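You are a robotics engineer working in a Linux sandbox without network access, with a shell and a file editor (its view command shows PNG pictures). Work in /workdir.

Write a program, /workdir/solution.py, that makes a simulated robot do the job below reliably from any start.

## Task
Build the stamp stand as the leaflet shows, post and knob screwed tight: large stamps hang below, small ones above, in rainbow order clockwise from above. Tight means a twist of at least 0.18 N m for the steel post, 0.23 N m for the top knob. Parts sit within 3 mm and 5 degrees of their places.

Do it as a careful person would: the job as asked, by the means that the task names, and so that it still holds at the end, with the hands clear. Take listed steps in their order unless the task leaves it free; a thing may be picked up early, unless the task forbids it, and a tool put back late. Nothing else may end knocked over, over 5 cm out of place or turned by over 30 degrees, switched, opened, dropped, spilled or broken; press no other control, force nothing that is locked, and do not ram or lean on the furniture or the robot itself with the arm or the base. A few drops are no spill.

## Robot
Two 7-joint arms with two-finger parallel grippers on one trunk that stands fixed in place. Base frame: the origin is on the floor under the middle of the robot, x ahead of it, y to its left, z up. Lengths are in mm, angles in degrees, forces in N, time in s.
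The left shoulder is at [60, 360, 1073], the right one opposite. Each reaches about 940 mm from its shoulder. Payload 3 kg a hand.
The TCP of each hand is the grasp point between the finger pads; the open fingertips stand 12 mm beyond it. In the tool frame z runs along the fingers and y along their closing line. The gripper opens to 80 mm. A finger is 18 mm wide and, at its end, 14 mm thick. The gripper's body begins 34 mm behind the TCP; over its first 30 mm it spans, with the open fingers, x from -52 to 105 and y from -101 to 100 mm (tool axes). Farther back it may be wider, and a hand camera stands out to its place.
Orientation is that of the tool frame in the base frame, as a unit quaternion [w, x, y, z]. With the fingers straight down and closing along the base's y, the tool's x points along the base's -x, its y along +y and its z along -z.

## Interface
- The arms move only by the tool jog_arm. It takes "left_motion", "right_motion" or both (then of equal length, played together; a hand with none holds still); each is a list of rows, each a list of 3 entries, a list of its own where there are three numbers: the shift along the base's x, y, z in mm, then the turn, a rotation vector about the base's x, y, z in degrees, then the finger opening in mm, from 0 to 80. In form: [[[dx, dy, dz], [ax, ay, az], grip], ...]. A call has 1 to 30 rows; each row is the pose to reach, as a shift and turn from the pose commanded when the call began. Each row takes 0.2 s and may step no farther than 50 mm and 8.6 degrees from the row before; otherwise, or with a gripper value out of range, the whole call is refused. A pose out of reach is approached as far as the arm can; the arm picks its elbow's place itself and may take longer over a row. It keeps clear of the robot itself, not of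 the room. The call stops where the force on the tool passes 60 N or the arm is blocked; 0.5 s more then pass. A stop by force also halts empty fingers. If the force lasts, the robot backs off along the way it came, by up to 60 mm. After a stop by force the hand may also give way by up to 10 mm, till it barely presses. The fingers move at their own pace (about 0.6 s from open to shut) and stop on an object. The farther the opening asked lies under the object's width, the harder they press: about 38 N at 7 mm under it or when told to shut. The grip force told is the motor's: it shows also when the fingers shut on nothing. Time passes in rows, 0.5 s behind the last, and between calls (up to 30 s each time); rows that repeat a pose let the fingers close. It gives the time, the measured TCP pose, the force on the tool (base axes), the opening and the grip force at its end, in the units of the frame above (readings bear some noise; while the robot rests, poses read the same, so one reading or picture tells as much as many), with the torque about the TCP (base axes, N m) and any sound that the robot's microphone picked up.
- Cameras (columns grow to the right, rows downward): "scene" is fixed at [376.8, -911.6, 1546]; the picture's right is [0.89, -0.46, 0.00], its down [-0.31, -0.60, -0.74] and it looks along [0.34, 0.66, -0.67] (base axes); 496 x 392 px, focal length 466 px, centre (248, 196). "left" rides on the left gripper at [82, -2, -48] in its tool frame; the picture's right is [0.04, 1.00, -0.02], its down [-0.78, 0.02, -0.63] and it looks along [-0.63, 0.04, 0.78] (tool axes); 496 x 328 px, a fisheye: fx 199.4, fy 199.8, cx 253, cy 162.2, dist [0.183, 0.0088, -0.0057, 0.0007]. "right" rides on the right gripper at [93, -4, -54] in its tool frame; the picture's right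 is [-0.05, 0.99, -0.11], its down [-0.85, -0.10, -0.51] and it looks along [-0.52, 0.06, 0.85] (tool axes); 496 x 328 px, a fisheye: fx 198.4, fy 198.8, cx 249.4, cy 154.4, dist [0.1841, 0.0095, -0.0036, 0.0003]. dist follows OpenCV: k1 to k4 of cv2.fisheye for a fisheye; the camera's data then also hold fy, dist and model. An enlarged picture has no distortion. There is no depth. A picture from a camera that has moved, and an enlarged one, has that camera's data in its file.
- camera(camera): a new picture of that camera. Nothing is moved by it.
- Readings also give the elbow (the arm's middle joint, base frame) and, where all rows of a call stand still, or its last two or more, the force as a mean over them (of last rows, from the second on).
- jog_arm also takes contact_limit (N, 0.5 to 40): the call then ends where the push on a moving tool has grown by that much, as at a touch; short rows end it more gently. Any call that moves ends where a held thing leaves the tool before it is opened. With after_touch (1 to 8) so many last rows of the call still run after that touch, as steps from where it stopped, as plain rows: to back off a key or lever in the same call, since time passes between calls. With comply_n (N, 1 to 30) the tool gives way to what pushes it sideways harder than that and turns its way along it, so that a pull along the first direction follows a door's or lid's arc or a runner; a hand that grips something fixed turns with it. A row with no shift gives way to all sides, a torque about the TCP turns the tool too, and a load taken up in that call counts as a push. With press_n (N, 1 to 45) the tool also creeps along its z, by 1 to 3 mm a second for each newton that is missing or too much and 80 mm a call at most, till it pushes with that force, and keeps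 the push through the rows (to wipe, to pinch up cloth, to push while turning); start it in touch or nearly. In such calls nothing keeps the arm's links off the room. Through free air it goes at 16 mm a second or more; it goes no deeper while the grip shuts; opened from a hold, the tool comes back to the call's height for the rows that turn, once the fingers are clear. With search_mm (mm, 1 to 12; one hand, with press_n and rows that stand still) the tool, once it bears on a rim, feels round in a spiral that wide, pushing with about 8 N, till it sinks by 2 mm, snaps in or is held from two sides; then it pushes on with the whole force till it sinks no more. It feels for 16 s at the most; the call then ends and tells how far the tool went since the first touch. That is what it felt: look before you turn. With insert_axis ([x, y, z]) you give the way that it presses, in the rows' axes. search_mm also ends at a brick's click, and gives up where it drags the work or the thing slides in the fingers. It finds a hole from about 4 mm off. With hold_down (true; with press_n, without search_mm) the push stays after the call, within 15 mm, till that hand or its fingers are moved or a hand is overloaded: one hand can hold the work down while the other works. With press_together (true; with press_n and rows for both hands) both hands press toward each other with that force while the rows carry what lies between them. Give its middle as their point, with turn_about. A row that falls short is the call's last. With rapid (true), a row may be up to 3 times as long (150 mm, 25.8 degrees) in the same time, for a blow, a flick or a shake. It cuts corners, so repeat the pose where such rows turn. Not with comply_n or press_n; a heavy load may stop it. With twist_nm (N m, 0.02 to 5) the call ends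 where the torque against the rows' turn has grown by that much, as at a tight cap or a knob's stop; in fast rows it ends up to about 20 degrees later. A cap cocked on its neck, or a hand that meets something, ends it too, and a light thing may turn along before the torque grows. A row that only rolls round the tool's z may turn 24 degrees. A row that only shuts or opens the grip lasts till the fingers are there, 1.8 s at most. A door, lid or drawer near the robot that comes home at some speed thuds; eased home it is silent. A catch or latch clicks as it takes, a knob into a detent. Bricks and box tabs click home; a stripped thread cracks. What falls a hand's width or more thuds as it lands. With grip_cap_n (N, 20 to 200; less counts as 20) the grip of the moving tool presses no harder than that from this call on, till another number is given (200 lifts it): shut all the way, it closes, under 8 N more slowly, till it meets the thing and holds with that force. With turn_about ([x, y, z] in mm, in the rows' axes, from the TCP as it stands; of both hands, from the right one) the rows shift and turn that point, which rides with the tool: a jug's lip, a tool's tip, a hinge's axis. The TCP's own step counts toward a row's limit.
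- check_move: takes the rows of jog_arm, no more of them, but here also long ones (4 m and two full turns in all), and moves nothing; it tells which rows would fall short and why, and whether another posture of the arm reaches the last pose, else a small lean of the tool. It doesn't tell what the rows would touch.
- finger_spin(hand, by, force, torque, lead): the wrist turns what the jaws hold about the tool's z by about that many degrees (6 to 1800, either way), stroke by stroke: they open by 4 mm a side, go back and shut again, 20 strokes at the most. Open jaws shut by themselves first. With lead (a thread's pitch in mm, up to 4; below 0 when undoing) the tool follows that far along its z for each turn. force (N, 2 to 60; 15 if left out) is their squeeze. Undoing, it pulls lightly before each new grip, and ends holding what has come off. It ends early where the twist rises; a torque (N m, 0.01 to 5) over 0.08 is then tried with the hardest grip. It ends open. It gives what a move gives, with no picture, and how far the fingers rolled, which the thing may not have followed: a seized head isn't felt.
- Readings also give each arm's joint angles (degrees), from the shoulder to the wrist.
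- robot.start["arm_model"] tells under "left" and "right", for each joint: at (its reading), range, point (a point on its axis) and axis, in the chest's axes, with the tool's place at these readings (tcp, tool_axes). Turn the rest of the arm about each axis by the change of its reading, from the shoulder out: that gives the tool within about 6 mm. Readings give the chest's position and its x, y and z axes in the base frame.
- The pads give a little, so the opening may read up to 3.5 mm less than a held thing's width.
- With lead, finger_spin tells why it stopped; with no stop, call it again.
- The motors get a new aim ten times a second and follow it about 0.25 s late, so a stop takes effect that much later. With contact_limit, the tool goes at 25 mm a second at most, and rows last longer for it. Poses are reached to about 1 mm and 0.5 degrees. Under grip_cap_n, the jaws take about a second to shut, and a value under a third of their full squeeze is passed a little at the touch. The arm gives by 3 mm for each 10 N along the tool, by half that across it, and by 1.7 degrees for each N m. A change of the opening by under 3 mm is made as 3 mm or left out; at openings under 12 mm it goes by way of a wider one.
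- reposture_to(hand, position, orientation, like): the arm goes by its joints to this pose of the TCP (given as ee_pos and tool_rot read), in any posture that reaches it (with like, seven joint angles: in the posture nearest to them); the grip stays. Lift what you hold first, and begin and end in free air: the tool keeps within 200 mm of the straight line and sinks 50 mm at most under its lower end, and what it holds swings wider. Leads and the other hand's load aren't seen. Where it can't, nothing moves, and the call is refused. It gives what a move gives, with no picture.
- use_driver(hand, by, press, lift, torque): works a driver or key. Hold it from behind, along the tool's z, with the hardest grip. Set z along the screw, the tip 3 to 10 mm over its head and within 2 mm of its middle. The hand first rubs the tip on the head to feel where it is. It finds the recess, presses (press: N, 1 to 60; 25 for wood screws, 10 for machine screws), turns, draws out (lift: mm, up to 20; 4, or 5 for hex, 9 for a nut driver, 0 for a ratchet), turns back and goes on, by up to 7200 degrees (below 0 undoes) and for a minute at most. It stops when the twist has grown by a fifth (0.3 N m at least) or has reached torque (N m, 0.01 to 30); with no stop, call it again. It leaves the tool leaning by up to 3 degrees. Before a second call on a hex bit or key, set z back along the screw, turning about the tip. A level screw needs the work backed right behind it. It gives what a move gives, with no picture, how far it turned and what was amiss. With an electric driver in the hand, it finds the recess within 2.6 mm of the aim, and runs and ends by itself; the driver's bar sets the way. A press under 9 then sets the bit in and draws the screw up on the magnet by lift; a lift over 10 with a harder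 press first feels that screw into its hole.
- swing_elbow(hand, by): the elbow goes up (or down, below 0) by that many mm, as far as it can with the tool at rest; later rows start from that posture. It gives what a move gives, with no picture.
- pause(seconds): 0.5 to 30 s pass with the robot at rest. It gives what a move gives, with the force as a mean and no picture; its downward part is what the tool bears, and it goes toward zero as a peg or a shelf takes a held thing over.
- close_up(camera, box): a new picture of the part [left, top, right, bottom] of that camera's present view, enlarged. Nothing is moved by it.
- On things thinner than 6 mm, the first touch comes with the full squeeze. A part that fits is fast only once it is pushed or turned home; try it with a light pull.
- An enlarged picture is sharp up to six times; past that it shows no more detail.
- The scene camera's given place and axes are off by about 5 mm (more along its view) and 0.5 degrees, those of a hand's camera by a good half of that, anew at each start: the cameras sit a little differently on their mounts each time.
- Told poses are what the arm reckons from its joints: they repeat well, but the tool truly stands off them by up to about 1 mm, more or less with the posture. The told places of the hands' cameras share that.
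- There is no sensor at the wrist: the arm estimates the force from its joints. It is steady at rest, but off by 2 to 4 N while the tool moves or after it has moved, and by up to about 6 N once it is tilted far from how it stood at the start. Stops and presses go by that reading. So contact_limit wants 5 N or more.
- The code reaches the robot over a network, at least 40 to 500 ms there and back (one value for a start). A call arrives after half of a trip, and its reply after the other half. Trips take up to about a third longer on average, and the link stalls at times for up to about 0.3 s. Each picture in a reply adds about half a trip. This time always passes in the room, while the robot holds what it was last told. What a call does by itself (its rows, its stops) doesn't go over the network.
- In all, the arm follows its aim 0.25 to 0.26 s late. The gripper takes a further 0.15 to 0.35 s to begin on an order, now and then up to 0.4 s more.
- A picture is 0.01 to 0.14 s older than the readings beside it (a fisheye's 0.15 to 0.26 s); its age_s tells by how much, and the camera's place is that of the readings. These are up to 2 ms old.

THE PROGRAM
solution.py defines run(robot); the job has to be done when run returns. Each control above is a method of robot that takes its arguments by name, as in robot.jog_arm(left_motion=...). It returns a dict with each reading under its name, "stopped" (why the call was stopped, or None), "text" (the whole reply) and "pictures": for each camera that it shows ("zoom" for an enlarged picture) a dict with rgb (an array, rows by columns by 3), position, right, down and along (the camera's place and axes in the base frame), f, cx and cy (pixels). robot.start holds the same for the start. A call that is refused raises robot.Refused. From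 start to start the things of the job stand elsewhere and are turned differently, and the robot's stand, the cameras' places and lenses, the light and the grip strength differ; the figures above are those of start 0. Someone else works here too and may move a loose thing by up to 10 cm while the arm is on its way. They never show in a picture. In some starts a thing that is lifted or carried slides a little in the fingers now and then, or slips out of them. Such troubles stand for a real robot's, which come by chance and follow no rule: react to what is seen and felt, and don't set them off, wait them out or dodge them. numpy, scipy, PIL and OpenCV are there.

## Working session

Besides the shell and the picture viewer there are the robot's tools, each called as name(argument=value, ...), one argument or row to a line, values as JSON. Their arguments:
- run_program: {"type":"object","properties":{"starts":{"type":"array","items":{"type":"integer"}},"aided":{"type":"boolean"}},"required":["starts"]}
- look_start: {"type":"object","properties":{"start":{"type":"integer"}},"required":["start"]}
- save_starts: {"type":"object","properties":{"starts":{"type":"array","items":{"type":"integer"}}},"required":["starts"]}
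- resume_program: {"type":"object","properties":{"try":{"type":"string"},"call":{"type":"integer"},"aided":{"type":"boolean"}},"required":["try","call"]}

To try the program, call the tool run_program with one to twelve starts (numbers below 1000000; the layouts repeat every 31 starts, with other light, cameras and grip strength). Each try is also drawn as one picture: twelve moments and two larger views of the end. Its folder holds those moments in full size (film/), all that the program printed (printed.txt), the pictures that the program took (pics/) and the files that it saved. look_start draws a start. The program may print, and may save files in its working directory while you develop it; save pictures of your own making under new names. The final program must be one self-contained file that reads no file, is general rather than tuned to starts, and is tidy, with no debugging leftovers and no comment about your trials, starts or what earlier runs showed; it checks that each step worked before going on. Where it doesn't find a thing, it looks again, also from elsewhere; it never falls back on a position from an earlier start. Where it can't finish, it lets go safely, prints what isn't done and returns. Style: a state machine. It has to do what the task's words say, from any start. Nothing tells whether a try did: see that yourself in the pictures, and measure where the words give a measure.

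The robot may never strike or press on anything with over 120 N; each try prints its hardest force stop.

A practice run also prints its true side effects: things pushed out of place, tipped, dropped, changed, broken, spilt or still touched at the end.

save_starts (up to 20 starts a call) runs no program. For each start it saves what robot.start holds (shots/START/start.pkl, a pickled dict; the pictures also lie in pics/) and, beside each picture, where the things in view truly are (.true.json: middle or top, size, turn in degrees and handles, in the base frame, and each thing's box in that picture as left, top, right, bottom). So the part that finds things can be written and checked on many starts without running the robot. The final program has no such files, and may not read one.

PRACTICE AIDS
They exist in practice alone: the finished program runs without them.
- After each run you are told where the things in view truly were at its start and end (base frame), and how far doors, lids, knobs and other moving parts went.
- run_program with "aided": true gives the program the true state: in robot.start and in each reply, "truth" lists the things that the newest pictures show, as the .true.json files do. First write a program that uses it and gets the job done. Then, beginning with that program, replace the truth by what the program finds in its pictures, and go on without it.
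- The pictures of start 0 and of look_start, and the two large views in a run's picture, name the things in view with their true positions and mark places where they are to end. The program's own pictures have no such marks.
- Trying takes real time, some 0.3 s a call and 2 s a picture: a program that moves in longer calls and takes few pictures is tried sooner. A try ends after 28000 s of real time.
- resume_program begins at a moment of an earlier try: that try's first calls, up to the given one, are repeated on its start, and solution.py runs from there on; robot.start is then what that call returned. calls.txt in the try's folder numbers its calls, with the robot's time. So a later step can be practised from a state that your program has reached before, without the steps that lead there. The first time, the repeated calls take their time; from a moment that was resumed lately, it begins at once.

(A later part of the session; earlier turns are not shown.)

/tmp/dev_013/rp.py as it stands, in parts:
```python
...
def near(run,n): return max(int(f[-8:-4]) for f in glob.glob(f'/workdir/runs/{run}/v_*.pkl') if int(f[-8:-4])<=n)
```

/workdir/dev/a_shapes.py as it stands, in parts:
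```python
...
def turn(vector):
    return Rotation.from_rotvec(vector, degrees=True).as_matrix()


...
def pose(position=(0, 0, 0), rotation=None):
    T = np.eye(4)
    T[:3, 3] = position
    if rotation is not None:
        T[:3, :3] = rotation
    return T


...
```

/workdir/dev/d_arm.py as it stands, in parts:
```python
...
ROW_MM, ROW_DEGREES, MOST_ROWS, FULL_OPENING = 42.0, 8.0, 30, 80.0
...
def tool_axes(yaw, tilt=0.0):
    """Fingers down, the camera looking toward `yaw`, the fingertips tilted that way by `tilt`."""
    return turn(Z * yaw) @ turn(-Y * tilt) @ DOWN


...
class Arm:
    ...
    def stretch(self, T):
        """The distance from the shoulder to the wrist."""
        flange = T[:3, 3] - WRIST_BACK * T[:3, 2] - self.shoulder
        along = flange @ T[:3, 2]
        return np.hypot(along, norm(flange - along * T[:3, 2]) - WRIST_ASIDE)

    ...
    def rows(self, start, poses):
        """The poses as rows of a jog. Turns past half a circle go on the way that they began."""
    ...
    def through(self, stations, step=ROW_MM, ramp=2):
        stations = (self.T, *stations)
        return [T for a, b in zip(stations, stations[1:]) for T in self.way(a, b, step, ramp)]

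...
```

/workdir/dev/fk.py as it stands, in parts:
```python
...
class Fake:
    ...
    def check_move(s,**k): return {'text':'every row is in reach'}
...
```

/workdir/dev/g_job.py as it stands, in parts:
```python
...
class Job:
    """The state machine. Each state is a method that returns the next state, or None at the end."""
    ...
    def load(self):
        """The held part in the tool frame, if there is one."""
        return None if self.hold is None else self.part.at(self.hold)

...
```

View /tmp/m.png

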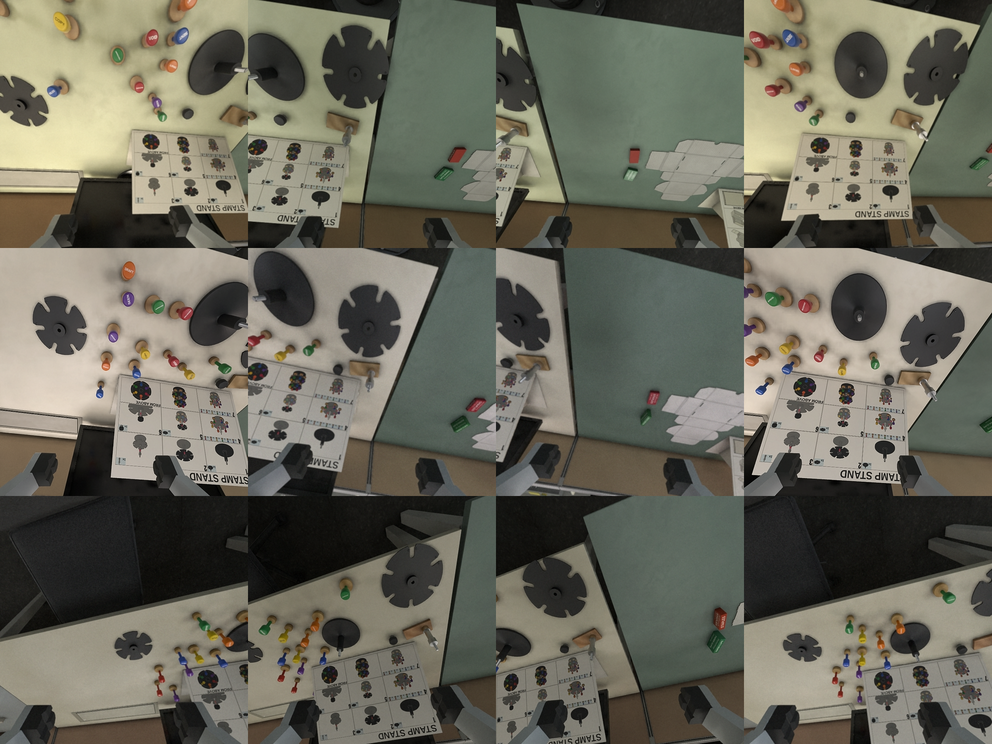

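```bash
cd /workdir/dev && cat > x9.py <<'E'
def run(robot):
    job=Job(robot); arm=job.arms[1]; out=[]
    for z,roll,tilt,r in itertools.product((790,880,1000),(0,90,180),(30,15,0,-15,-30,-45,-55),(130,170,205,240,270,300,330,370,410)):
        R=turn(-Y*tilt)@tool_axes(roll); T=pose([60+r,-360,z],R); s=arm.stretch(T)
        if not 195<s<330: continue
        poses=arm.through([pose([600,-360,z+50],R),T]); poses=poses[::-int(np.ceil(len(poses)/MOST_ROWS))][::-1]
        t=robot.check_move(right_motion=arm.rows(arm.T,poses))['text']
        out.append((z,roll,tilt,r,s,len(poses),t))
    pickle.dump(out,open('near.pkl','wb'))
E
./mk x9.py
```

```text
(no output)
```

run_program(
  starts=[27],
  aided=true,
)

```text
start 27: the program ran to its end; ended at 25 s after 213 calls; force stops 0; side effects: none; picture: runs/041_start27/film.png
truly, at the start (base frame, mm): stamp stand foot middle [369.0, -248.0, 801.0], turned -155.0 degrees; large slotted disc middle [383.0, -41.0, 752.0], turned -7.0 degrees; large red stamp middle [399.0, -466.0, 781.0], turned -86.0 degrees; large orange stamp middle [266.0, -380.0, 781.0], turned 130.0 degrees; large yellow stamp middle [288.0, -616.0, 781.0], turned 57.0 degrees; large green stamp middle [338.0, -515.0, 781.0], turned 29.0 degrees; large blue stamp middle [399.0, -678.0, 781.0], turned 115.0 degrees; large purple stamp middle [234.0, -608.0, 781.0], turned -131.0 degrees; small slotted disc middle [441.0, -817.0, 752.0], turned 146.0 degrees; small red stamp middle [313.0, -443.0, 781.0], turned 98.0 degrees; small orange stamp middle [360.0, -392.0, 781.0], turned -110.0 degrees; small yellow stamp middle [257.0, -746.0, 781.0], turned 26.0 degrees; small green stamp middle [479.0, -394.0, 781.0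], turned -178.0 degrees; small blue stamp middle [312.0, -382.0, 781.0], turned -60.0 degrees; small purple stamp middle [438.0, -416.0, 781.0], turned -157.0 degrees; steel post middle [526.0, -73.0, 813.0], turned -25.0 degrees
truly, at the end (base frame, mm): stamp stand foot middle [369.0, -248.0, 801.0], turned -155.0 degrees; large slotted disc middle [383.0, -41.0, 752.0], turned -7.0 degrees; large red stamp middle [399.0, -466.0, 781.0], turned -86.0 degrees; large orange stamp middle [266.0, -380.0, 781.0], turned 130.0 degrees; large yellow stamp middle [288.0, -616.0, 781.0], turned 57.0 degrees; large green stamp middle [338.0, -515.0, 781.0], turned 29.0 degrees; large blue stamp middle [399.0, -678.0, 781.0], turned 115.0 degrees; large purple stamp middle [234.0, -608.0, 781.0], turned -131.0 degrees; small slotted disc middle [441.0, -817.0, 752.0], turned 146.0 degrees; small red stamp middle [313.0, -443.0, 781.0], turned 98.0 degrees; small orange stamp middle [360.0, -392.0, 781.0], turned -110.0 degrees; small yellow stamp middle [257.0, -746.0, 781.0], turned 26.0 degrees; small green stamp middle [479.0, -394.0, 781.0], turned -178.0 degrees; small blue stamp middle [312.0, -382.0, 781.0], turned -60.0 degrees; small purple stamp middle [438.0, -416.0, 781.0], turned -157.0 degrees; steel post middle [526.0, -73.0, 813.0], turned -25.0 degrees
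```

```bash
cd /workdir/dev && python3 - <<'E'
import pickle,itertools,re,collections
o=pickle.load(open('/workdir/runs/041_start27/near.pkl','rb'))
for k,g in itertools.groupby(o,key=lambda e:e[:2]):
    print(k,' | '.join(f"t{t}: "+' '.join(f"{e[3]}/{e[4]:.0f}{'' if 'every row' in e[6] else 'X'}" for e in h) for t,h in itertools.groupby(g,key=lambda e:e[2])))
c=collections.defaultdict(list)
for e in o: c[re.sub(r'[-\d.]+','#',e[6])[:60]].append(e)
for k,v in c.items(): print(len(v),v[-1][:6],v[-1][6][:500])
E
```

```text
(790, 0) t30: 330/211 370/241 410/274 | t15: 330/219 370/255 410/291 | t0: 270/197 300/225 330/254 370/292 | t-15: 240/217 270/246 300/275 330/305 | t-30: 170/206 205/240 240/274 270/303 | t-45: 130/227 170/265 205/299 | t-55: 130/266 170/304
(790, 90) t30: 330/211 370/241 410/274 | t15: 330/219 370/255 410/291 | t0: 270/197 300/225 330/254 370/292 | t-15: 240/217 270/246 300/275 330/305 | t-30: 170/206 205/240 240/274 270/303 | t-45: 130/227X 170/265 205/299 | t-55: 130/266X 170/304
(790, 180) t30: 330/211 370/241 410/274 | t15: 330/219 370/255 410/291 | t0: 270/197 300/225 330/254 370/292 | t-15: 240/217 270/246 300/275 330/305 | t-30: 170/206 205/240 240/274 270/303 | t-45: 130/227 170/265 205/299 | t-55: 130/266 170/304
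(880, 0) t30: 370/199X 410/238 | t15: 370/232 410/272 | t0: 300/213 330/243 370/283 410/323 | t-15: 240/211 270/241 300/270 330/300 | t-30: 170/200 205/234 240/269 270/299 300/329 | t-45: 130/215 170/255 205/290 240/325 | t-55: 130/249 170/289 205/324
(880, 90) t30: 370/199X 410/238 | t15: 370/232 410/272 | t0: 300/213 330/243 370/283 410/323 | t-15: 240/211 270/241 300/270 330/300 | t-30: 170/200 205/234 240/269 270/299 300/329 | t-45: 130/215 170/255 205/290 240/325 | t-55: 130/249 170/289 205/324
(880, 180) t30: 370/199 410/238 | t15: 370/232 410/272 | t0: 300/213 330/243 370/283 410/323 | t-15: 240/211 270/241 300/270 330/300 | t-30: 170/200 205/234 240/269 270/299 300/329 | t-45: 130/215 170/255 205/290 240/325 | t-55: 130/249 170/289 205/324
(1000, 0) t30: 370/200 410/239 | t15: 330/218 370/254 410/291 | t0: 240/203 270/226 300/251 330/277 370/312 | t-15: 170/204 205/229 240/257 270/282 300/308 | t-30: 130/218 170/248 205/277 240/307 | t-45: 130/254 170/288 205/320 | t-55: 130/276 170/312
(1000, 90) t30: 370/200 410/239 | t15: 330/218 370/254 410/291 | t0: 240/203 270/226 300/251 330/277 370/312 | t-15: 170/204 205/229 240/257 270/282 300/308 | t-30: 130/218 170/248 205/277 240/307 | t-45: 130/254 170/288 205/320 | t-55: 130/276 170/312
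(1000, 180) t30: 370/200 410/239 | t15: 330/218 370/254 410/291 | t0: 240/203 270/226 300/251 330/277 370/312 | t-15: 170/204 205/229 240/257 270/282 300/308 | t-30: 130/218 170/248 205/277 240/307 | t-45: 130/254 170/288 205/320 | t-55: 130/276 170/312
209 (1000, 180, -55, 170, np.float64(312.39826315640664), 19) every row is in reach
2 (790, 90, -55, 130, np.float64(265.75346257287066), 28) right hand would fall short: row 28 (row 28: the arm would meet the robot's body; short by 12.0 mm and 0.0 degrees; no clear posture reaches the last pose from here; it does with the tool turned by [0.0, 15.0, 0.0] degrees about the base axes)
2 (880, 90, 30, 370, np.float64(199.01730910646933), 21) right hand would fall short: row 21 (row 21: joint 4 at its end (1 is at the shoulder); short by 18.0 mm and 0.0 degrees; another posture of the arm reaches the last pose)
```

```bash
cd /workdir/dev && cat d_arm.py e_scene.py
```

```text
# ---------------------------------------------------------------- the arms

DOWN = np.diag([-1.0, 1.0, -1.0])
WRIST_BACK, WRIST_ASIDE, LIMB_LENGTH, LIMB_RADIUS = 207.0, 88.0, 362.0, 60.0
# Counted from the wrist: toward the elbow, and to the left.
FOREARM_BALLS = ((0, 0), (0, 75), (70, 0), (70, 60), (140, 20), (210, 0), (280, 0))
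LEAST_STRETCH, EASY_STRETCH, MOST_STRETCH = 260.0, 695.0, 714.0
ROLL_RANGE = {"left": (-185.0, 95.0), "right": (-95.0, 185.0)}
USUAL_POSTURE = (-38.0, 0.0, 145.0, 0.0, 72.0)
ROW_MM, ROW_DEGREES, MOST_ROWS, FULL_OPENING = 42.0, 8.0, 30, 80.0
WIDE_BOX = (95.0, 0.0, 405.0, 260.0)


class Trouble(Exception):
    """A move or a check didn't go as planned."""


class NoWay(Trouble):
    """A move wasn't made, since there is no clear way within reach."""


class Bump(Trouble):
    """A move through what should have been free air met something."""


def tool_axes(yaw, tilt=0.0):
    """Fingers down, the camera looking toward `yaw`, the fingertips tilted that way by `tilt`."""
    return turn(Z * yaw) @ turn(-Y * tilt) @ DOWN


def eased(rows, ramp=3):
    """Shares of a way, row by row, that take about `rows` rows at full speed and begin and end gently."""
    if rows <= 0:
        return np.ones(1)
    for count in itertools.count(1):
        k = np.arange(1, count + 1)
        speeds = np.minimum(np.minimum(k, k[::-1]) / ramp, 1)
        if speeds.sum() >= rows:
            return np.cumsum(speeds) / speeds.sum()


class Arm:
    """One arm with its gripper and its camera."""

    def __init__(self, robot, hand, readings):
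        self.robot, self.hand, self.readings = robot, hand, readings
        self.side = 1 if hand == "left" else -1
        self.shoulder = np.array(readings["chest position"]) + [60.0, 360.0 * self.side, 0.0]
        self.lens = robot.start["pictures"][hand]
        self.mount = inverse(self.T) @ camera_pose(self.lens)
        self.white = None
        self.opening, self.lost_hold = self.gap, False

    @property
    def T(self):
        w, *vector = self.readings[f"{self.hand}_tool_rot"]
        return pose(self.readings[f"{self.hand}_ee_pos"], Rotation.from_quat([*vector, w]).as_matrix())

    @property
    def gap(self):
        return self.readings[f"{self.hand}_finger_gap"]

    @property
    def pressed(self):
        """Whether the hand is pushed by more than a part's weight and the reading's own error."""
        return norm(np.array(self.readings[f"{self.hand}_ft_force"])) > 12

    @property
    def twisted(self):
        return abs(self.readings[f"{self.hand}_joint angles"][2]) > 70

    def azimuth(self, point):
        return bearing(point - self.shoulder)

    def attitude(self, T):
        """The tool's lean (a rotation vector) and its yaw, counted the way that the wrist can roll."""
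        return swing(-Z, T[:3, 2]), self.azimuth(T[:3, 3]) + self.roll(T)

    def roll(self, T):
        """How far the tool's yaw is from the direction in which the arm reaches out."""
        middle = sum(ROLL_RANGE[self.hand]) / 2
        yaw = np.degrees(np.arctan2(-T[1, 0] - T[0, 1], T[1, 1] - T[0, 0]))
        return middle + wrap(yaw - self.azimuth(T[:3, 3]) - middle)

    def stretch(self, T):
        """The distance from the shoulder to the wrist."""
        flange = T[:3, 3] - WRIST_BACK * T[:3, 2] - self.shoulder
        along = flange @ T[:3, 2]
        return np.hypot(along, norm(flange - along * T[:3, 2]) - WRIST_ASIDE)

    def forearm(self, T, swivels):
        """The middles of balls that fill wrist and forearm, with the elbow swung from the top by each swivel."""
        axis = T[:3, 2]
        flange = T[:3, 3] - WRIST_BACK * axis
        bend = np.sqrt(max(0.0, LIMB_LENGTH ** 2 - self.stretch(T) ** 2 / 4))
        outward = heading(swivels)[:, :2] @ [Z, heading(self.azimuth(flange) + 90)]
        elbow = 0.6 * self.shoulder + 0.4 * flange + bend * outward
        aside = unit(elbow - flange - np.outer((elbow - flange) @ axis, axis))
        wrist = flange + WRIST_ASIDE * aside
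        return wrist[:, None] + FOREARM_BALLS @ np.stack([unit(elbow - wrist), np.cross(axis, aside)], 1)

    def reaches(self, T, leeway=0.0):
        low, high = ROLL_RANGE[self.hand]
        return (low - leeway <= self.roll(T) <= high + leeway
                and LEAST_STRETCH - leeway < self.stretch(T) < MOST_STRETCH + leeway / 4)

    def way(self, start, end, step=ROW_MM, ramp=3):
        """The poses, row by row, of a straight move."""
        (lean, yaw), (end_lean, end_yaw) = self.attitude(start), self.attitude(end)
        shift, tilt, roll = end[:3, 3] - start[:3, 3], end_lean - lean, end_yaw - yaw
        turning = max(abs(roll) + 0.6 * norm(tilt), 1.2 * norm(tilt))
        shares = eased(max(norm(shift) / step, turning / ROW_DEGREES), ramp)
        return [pose(start[:3, 3] + k * shift, turn(lean + k * tilt) @ tool_axes(yaw + k * roll)) for k in shares]

    def rows(self, start, poses):
        """The poses as rows of a jog. Turns past half a circle go on the way that they began."""
        rows, vector = [], np.zeros(3)
        for T in poses:
            short = turn_vector(T[:3, :3] @ start[:3, :3].T)
            long = short - 360 * unit(short)
            vector = long if norm(long - vector) < norm(short - vector) else short
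            rows.append([(T[:3, 3] - start[:3, 3]).tolist(), vector.tolist(), float(min(self.opening, FULL_OPENING))])
        return rows

    def call(self, control, **arguments):
        reply = getattr(self.robot, control)(**arguments)
        self.readings.update(reply)
        return reply

    def play(self, poses, **options):
        """Runs through the poses, one to a row. Returns why the move was stopped, if it was."""
        for first in range(0, len(poses), MOST_ROWS):
            rows = self.rows(poses[first - 1] if first else self.T, poses[first:first + MOST_ROWS])
            reply = self.call("jog_arm", **{f"{self.hand}_motion": rows}, **options)
            if reply["stopped"]:
                self.lost_hold |= "left the tool" in reply["stopped"]
                return reply["stopped"]
        return None

    def through(self, stations, step=ROW_MM, ramp=2):
        stations = (self.T, *stations)
        return [T for a, b in zip(stations, stations[1:]) for T in self.way(a, b, step, ramp)]

    def can_go(self, *stations):
        """Whether the robot itself finds the way through the stations within reach."""
        poses = self.through(stations)
        poses = poses[::-int(np.ceil(len(poses) / MOST_ROWS))][::-1]
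        reply = self.robot.check_move(**{f"{self.hand}_motion": self.rows(self.T, poses)})
        return "every row is in reach" in reply["text"]

    def move(self, *stations, step=ROW_MM):
        """Goes through the stations in straight lines, through free air. If it meets something, it draws back."""
        start, goal, poses = self.T, stations[-1], self.through(stations, step)
        stopped = self.play(poses)
        if not (stopped or self.pressed or self.is_at(goal)) and self.is_at(goal, 20.0):
            stopped = self.play(self.through([goal], step))
        if self.lost_hold and stopped:
            raise Trouble(f"the {self.hand} hand lost its hold")
        if stopped or self.pressed and not self.is_at(goal):
            gaps = [norm((T - self.T)[:3, 3]) for T in poses]
            behind = [T for T, gap in zip(poses[:np.argmin(gaps)], gaps) if gap > 30]
            self.play(self.through([start, *behind][-1:], 10.0))
            raise Bump(f"the {self.hand} arm met something on its way")
        if not self.is_at(goal):
            raise Trouble(f"the {self.hand} arm fell short")

    def creep(self, *stations, step=5.0, limit=10.0):
        """Goes slowly through the stations. Returns whether it was stopped by a touch on the way."""
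        stopped = self.play(self.through(stations, step, ramp=1), contact_limit=limit)
        if self.lost_hold:
            raise Trouble(f"the {self.hand} hand lost its hold")
        return bool(stopped)

    def is_at(self, T, tolerance=4.0):
        return are_close(self.T, T, tolerance, tolerance)

    def unwind(self):
        """Brings the arm back into its usual posture, with the fingers down. It needs free air all round."""
        position = self.T[:3, 3]
        orientation = np.roll(Rotation.from_matrix(tool_axes(0.0)).as_quat(), 1)
        with contextlib.suppress(self.robot.Refused):
            self.call("reposture_to", hand=self.hand, position=position.tolist(), orientation=orientation.tolist(),
                      like=[float(self.azimuth(position)), *USUAL_POSTURE, float(self.azimuth(position))])

    def grip(self, opening):
        self.opening = opening
        self.play([self.T])
        self.lost_hold = False

    def picture(self, box=WIDE_BOX):
        return self.robot.close_up(camera=self.hand, box=[float(edge) for edge in box])["pictures"]["zoom"]

    def box_around(self, point, radius):
        """The part of the fisheye picture that shows a ball of this radius."""
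        centre = apply(inverse(self.T @ self.mount), point)
        across = unit(np.cross(Y, centre))
        down = np.cross(unit(centre), across)
        rim = centre + radius * np.array([across, -across, down, -down])
        angle = np.radians(angle_between(rim, Z))[:, None]
        spread = angle * (1 + sum(k * angle ** (2 * n + 2) for n, k in enumerate(self.lens["dist"])))
        pixels = [self.lens["cx"], self.lens["cy"]] + self.lens["f"] * spread * unit(rim[:, :2])
        size = np.array(self.lens["rgb"].shape[1::-1])
        return np.r_[np.clip(pixels.min(0), 0, size - 60), np.clip(pixels.max(0), 60, size)]

    def look(self, point=None, radius=None):
        """An enlarged view of the ball round a point, or a wide view."""
        self.call("pause", seconds=0.5)
        picture = self.picture() if point is None else self.picture(self.box_around(point, radius))
        if self.white is None:
            self.white = white_of(picture)
        return View(picture, self.T, self.mount, self.gap, self.white)


# ---------------------------------------------------------------- the scene

STEPS = ("large disc", "post", "large stamp", "small disc", "knob", "small stamp")
CARRIER = {
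    "large disc": ("foot", SHOULDER),
    "post": ("large disc", HUB_TOP),
    "large stamp": ("large disc", PLATE - HEAD_UNDER),
    "small disc": ("post", SHOULDER),
    "knob": ("small disc", HUB_TOP),
    "small stamp": ("small disc", PLATE - HEAD_UNDER),
}
STUD_OF = {"large disc": "foot", "post": "foot", "small disc": "post", "knob": "post"}
MONITOR_BEHIND = 215.0
USUAL_STRAY, FARTHEST_STRAY = 100.0, 280.0


def step_of(part):
    return STEPS.index(part.kind)


@functools.lru_cache(maxsize=None)
def surface_points(kind):
    points = []
    for _, radius, low, high in Part(kind, pose(), 1.0).cylinders():
        for z in np.linspace(low, high, int((high - low) / 16) + 2):
            for r in np.arange(radius, 3.0, -12.0) if z == high else [radius]:
                points.append(heading(np.linspace(0, 360, 6 + int(0.55 * r), endpoint=False)) * r + Z * z)
    return np.concatenate(points)


def move_together(parts, motion):
    for part in parts:
        part.T = motion @ part.T


class Scene:
    """What is known of the desk: the stand so far, the loose parts and those yet to be found."""

    def __init__(self, desk, foot, discs, leaflet):
        self.desk, self.leaflet = desk, leaflet
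        self.stand, self.loose = [foot], list(discs)
        self.missing = [Part(kind, foot.T, foot.scale, colour) for kind in OTHER_SIZE for colour in RAINBOW]
        self.missing += [Part(kind, foot.T, foot.scale) for kind in ("post", "knob")]
        self.stand_known, self.area, self.mirages = True, None, []
        width, slope = (LEAFLET_WIDTH + 8) * Y, turn(Y * LEAFLET_LEAN) @ Z * (LEAFLET_LENGTH + 4)
        self.fixed = apply(leaflet, np.concatenate([
            sheet_points(-width / 2 - 4 * X, width, slope, 12.0),
            sheet_points(-width / 2 + 5 * Z, width, X * slope[0], 25.0),
            sheet_points(MONITOR_BEHIND * X - 420 * Y, 760 * Y, 430 * Z, 22.0) / norm(leaflet[:3, 0])]))

    @property
    def foot(self):
        return self.stand[0]

    @property
    def lead(self):
        """The part by which the stand is measured: its uppermost disc, or the bare foot."""
        return self.mounted("small disc") or self.mounted("large disc") or self.foot

    @property
    def hung(self):
        return [part for part in self.stand if part.colour]

    @property
    def known(self):
        return self.stand + self.loose

    @property
    def doubtful(self):
        return [part for part in self.loose if part.only_seen_from is not None]

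    @property
    def complete(self):
        return self.stand_known and not self.missing and not self.doubtful

    def mounted(self, kind):
        return next((part for part in self.stand if part.kind == kind), None)

    def put(self, part, group=None):
        """Files the part under the stand, the loose or the missing parts; under none while it is held."""
        for parts in (self.stand, self.loose, self.missing):
            if part in parts and part.kind != "foot":
                parts.remove(part)
        if group is not None and part.kind != "foot":
            group.append(part)
        self.stand[1:] = sorted(self.stand[1:], key=step_of)

    def mark_out(self, views):
        """Notes the area that the kit lies in, which is sure to be desk, and the post's block with its peg."""
        points = np.concatenate([part.origin + RING * part.radius for part in self.known])
        self.area = cv2.convexHull(np.float32(points[:, :2]))
        for post in (part for part in self.loose if part.kind == "post" and part.lowest > self.desk + 5):
            block = np.concatenate([BLOCK_TOP, BLOCK_TOP - Z * BLOCK_HEIGHT / 2, np.outer([8, 16, 24], Z)])
            self.fixed = np.concatenate([self.fixed, apply(find_block(post, views), block)])

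    def obstacles(self, without=()):
        parts = [part for part in self.known if part not in without]
        return np.concatenate([self.fixed] + [apply(part.T, surface_points(part.kind) * part.scale) for part in parts])

    def obstacles_near(self, part, origin, on_stand):
        """What is in the way of the part at this place. On the stand, its own seat isn't."""
        points = self.obstacles([part])
        far = norm((points - origin)[:, :2])
        if on_stand:
            far[far < np.where(self.mounted(CARRIER[part.kind][0]).distance(points) < 1, 45, 20)] = np.inf
        return points[far < 420]

    def cleared(self, until=None):
        """The scene without its loose parts, and with the stand built up to the turn of the part `until`."""
        future = copy.copy(self)
        future.stand, future.loose = list(self.stand), []
        for part in sorted(self.loose, key=step_of) if until else ():
            if step_of(part) < step_of(until) + bool(until.colour):
                place = future.place_of(part)
                future.stand += [part.at(turned(place, Z * angle, self.foot.origin)) for angle in (0, 30)]
        return future

    def place_of(self, part):
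        """The pose in which the part belongs on the stand. A stamp's x axis points out of its slot."""
        kind, height = CARRIER[part.kind]
        carrier = self.mounted(kind)
        if not part.colour:
            yaw = (self.mounted("large disc") or part).yaw
            return pose([*self.mounted(STUD_OF[part.kind]).origin[:2], carrier.point(height)[2]], turn(Z * yaw))
        yaw = carrier.yaw - 60 * RAINBOW.index(part.colour)
        return pose(carrier.point(height) + heading(yaw) * (carrier.radius - SEAT_DEPTH * part.scale), turn(Z * yaw))

    def off_place(self, part):
        """How far the part is shifted from its place, and how far its slots are turned from the lower disc's."""
        place = self.place_of(part)
        return part.origin - place[:3, 3], wrap(part.yaw - bearing(place[:3, 0]), 60) * (part.kind == "small disc")

    def sits_well(self, part, most_shift, most_angle):
        shift, angle = self.off_place(part)
        return abs(angle) < most_angle and (not part.colour or norm(shift) < most_shift)

    def find_on_stand(self, part, view):
        """Measures a disc on its stud or a stamp in its slot. False if it isn't there."""
        place, others = self.place_of(part), self.known
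        for out in (0, 6, 12, 18) if part.colour else (0,):
            trial = part.at(pose(place[:3, 3] + out * place[:3, 0], turn(Z * part.yaw)))
            if not part.colour:
                turn_to_slots(trial, [view])
            fit([trial], [view], desk_freedoms(trial) + (slide(Z),) * (not part.colour), others)
            if trial.score >= GOOD_FIT and abs(trial.origin[2] - place[2, 3]) < 3.5:
                yaw = bearing(place[:3, 0]) + wrap(trial.yaw - bearing(place[:3, 0]), 60)
                part.T = pose(trial.origin, turn(Z * yaw))
                if not part.colour:
                    move_together(set(self.stand) - {part}, pose((part.origin - place[:3, 3]) * [1, 1, 0]))
                return True
        return False

    def inset(self, point):
        """How far a point lies inside the area that the kit was found in."""
        return 0.0 if self.area is None else cv2.pointPolygonTest(self.area, tuple(point[:2]), True)

    def beyond_kit(self, point):
        return max(0.0, -self.inset(point))

    def is_desk(self, spot, radius):
        return self.inset(spot) > radius - 25

    def free_spots(self, part, room):
        """Places on the desk with this much room all round."""
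        spots = work_grid(12.0, self.desk).reshape(-1, 3)
        spots = spots[[self.is_desk(spot, part.radius) for spot in spots]]
        points = self.obstacles([part])
        gaps = cKDTree(points[points[:, 2] < self.desk + 130, :2]).query(spots[:, :2])[0]
        return spots[gaps > room], gaps[gaps > room]

    def check_plates(self, views):
        """Measures the foot and the discs. One that isn't at the same place in two views needs another look."""
        for part in self.known:
            seen_in = witnesses(part, views, self.known)
            part.only_seen_from = None if len(seen_in) > 1 else (seen_in or views)[0].eye
        self.stand_known = self.foot.only_seen_from is None

    def observe(self, view, held=()):
        """Brings the scene up to date with a view."""
        view.leaflet = self.leaflet
        if all(part.kind != "foot" for part in held):
            self.follow_stand(view, held)
        for part in list(self.loose):
            self.follow_loose(part, view, [*self.known, *held])
        self.look_for_missing([view], held)

    def follow_loose(self, part, view, others):
        """Measures a loose part, if the view shows enough of it."""
        share, doubtful = Outline(part, view, others).share, part in self.doubtful
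        if share < 0.3 or view.pixels_per_mm(part.centre) < (0.5 if doubtful else 0.75):
            return
        trial = part.at(part.T)
        score = fit_loose(trial, [view], others, 4.0)
        from_new_side = doubtful and part.shows_two_sides(view.eye, part.only_seen_from)
        if from_new_side and score >= SURE_FIT and part.kind not in SCREWED:
            part.only_seen_from = None
        if share > (0.35 if part.kind in PLATES else 0.6):
            if score >= GOOD_FIT and view.pins_down(part.centre):
                part.T = trial.T
            elif score < POOR_FIT and (part.missed_from is None or part.shows_two_sides(view.eye, part.missed_from)):
                part.missed_from = view.eye
                self.put(part, self.missing)

    def look_for_missing(self, views, held=()):
        for view in views:
            view.leaflet = self.leaflet
        for part in list(self.missing):
            may_be_mounted = self.stand_known and part.kind not in SCREWED and self.mounted(CARRIER[part.kind][0])
            if may_be_mounted and self.find_on_stand(part, views[-1]):
                self.put(part, self.stand)
        for thorough in (False, True):
            for sought in [part for part in self.missing if thorough or part.kind not in SCREWED or self.area is None]:
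                options = [(rating - self.beyond_kit(guess.centre) / 2000, guess)
                           for rating, guess in sightings(sought, views, self.desk, [*self.known, *held], thorough)
                           if self.beyond_kit(guess.centre) < (FARTHEST_STRAY if thorough else USUAL_STRAY)
                           and not self.is_mirage(guess)]
                if options:
                    found = max(options, key=lambda option: option[0])[1]
                    part = self.identify(found, views) if sought.colour else sought
                    part.T, part.only_seen_from = found.T, found.only_seen_from
                    self.put(part, self.loose)

    def disbelieve(self, part):
        """Takes what was thought to be the part for something else, so that it is sought elsewhere."""
        self.mirages.append(part.at(part.T))
        self.put(part, self.missing)

    def is_mirage(self, part):
        return any(mirage.kind == part.kind and norm(part.centre - mirage.centre) < 40 for mirage in self.mirages)

    def identify(self, stamp, views):
        """Which of the missing stamps this one is, by its hue and by where they were last seen."""
        hue = hue_of(stamp, views, self.known)
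        part = min((part for part in self.missing if (part.kind, part.hues) == (stamp.kind, stamp.hues)),
                   key=lambda part: abs(part.hue - hue) - 30 * (norm(part.origin - stamp.origin) < 10))
        if self.area is None:
            part.hue = hue
        return part

    def follow_stand(self, view, held):
        """Measures the stand, and looks for it if it isn't where it was. Far from there, only a clear fit counts."""
        if self.stand_known:
            shown = [part for part in self.stand[::-1] if part.kind in PLATES
                     and view.pixels_per_mm(part.centre) > 0.75 and view.elevation(part.origin) > LOW_SIGHT
                     and Outline(part, view, [*self.known, *held]).share > 0.3]
            fits = (self.fit_stand(part, part.T, view, held, 5.0, least)
                    for least in (FINE_FIT, SURE_FIT) for part in shown)
            self.stand_known = not shown or any(fits)
        if not self.stand_known:
            lead = self.lead
            guesses = [lead] + candidates(lead, [view], lead.origin[2], others=self.loose, most=3)
            guesses += candidates(self.foot, [view], self.desk, others=self.loose, most=3)
            for origin in (np.r_[guess.origin[:2], lead.origin[2]] for guess in guesses):
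                least = SURE_FIT if norm(origin - lead.origin) < 1.3 * USUAL_STRAY else CLEAR_FIT
                if not self.stand_known and view.elevation(origin) > LOW_SIGHT:
                    T = self.likeliest_turn(lead, origin, view)
                    self.stand_known = self.fit_stand(lead, T, view, held, 12.0, least)

    def fit_stand(self, plate, T, view, held, reach, least_score):
        """Fits one of the stand's plates, beginning at the pose T. Only the uppermost one makes fine corrections."""
        T = shifted(T, Z * (self.desk - self.foot.origin[2]))
        others = [*(part.at(T @ inverse(plate.T) @ part.T) for part in self.stand), *self.loose, *held]
        trial = plate.at(T)
        found = fit_resting(trial, [view], others, reach) >= least_score
        if found and (plate is self.lead or norm(trial.origin - plate.origin) > 4):
            move_together(self.stand, trial.T @ inverse(plate.T))
        return found

    def follow_lower_tier(self, view):
        """Measures how the large disc and its stamps are turned against the small disc."""
        tier = [part for part in self.stand if part.kind.startswith("large")]
        trials = [[part.at(turned(part.T, Z * angle, tier[0].origin)) for part in tier] for angle in (0, 7, 14)]
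        best = max(trials, key=lambda trial: fit(trial, [view], (*ON_DESK, pivot(Z)), self.known))
        if best[0].score >= SURE_FIT:
            move_together(tier, best[0].T @ inverse(tier[0].T))

    def likeliest_turn(self, lead, origin, view):
        """The pose of the stand's leading part at this place, turned by its slots and the stamps' colours."""
        trial = lead.at(pose(origin, lead.T[:3, :3]))
        if "disc" in lead.kind:
            turn_to_slots(trial, [view])
        turns = {step: turned(trial.T, Z * 60 * step) for step in range(-2, 4)}
        return turns[max(turns, key=lambda step: self.colours_seen(view, turns[step]) - 0.15 * np.sqrt(abs(step)))]

    def colours_seen(self, view, T):
        """How many of the hung stamps' heads show their colours, if the stand's leading part has the pose T."""
        count = 0.0
        for stamp in self.hung:
            head = apply(T @ inverse(self.lead.T), stamp.point(HEAD_TOP - 5) + RING * 7)
            count += (view.sees(head) & (view.tint(view.project(head), (stamp.hue - 17, stamp.hue + 17)) > 0.45)).mean()
        return count
```

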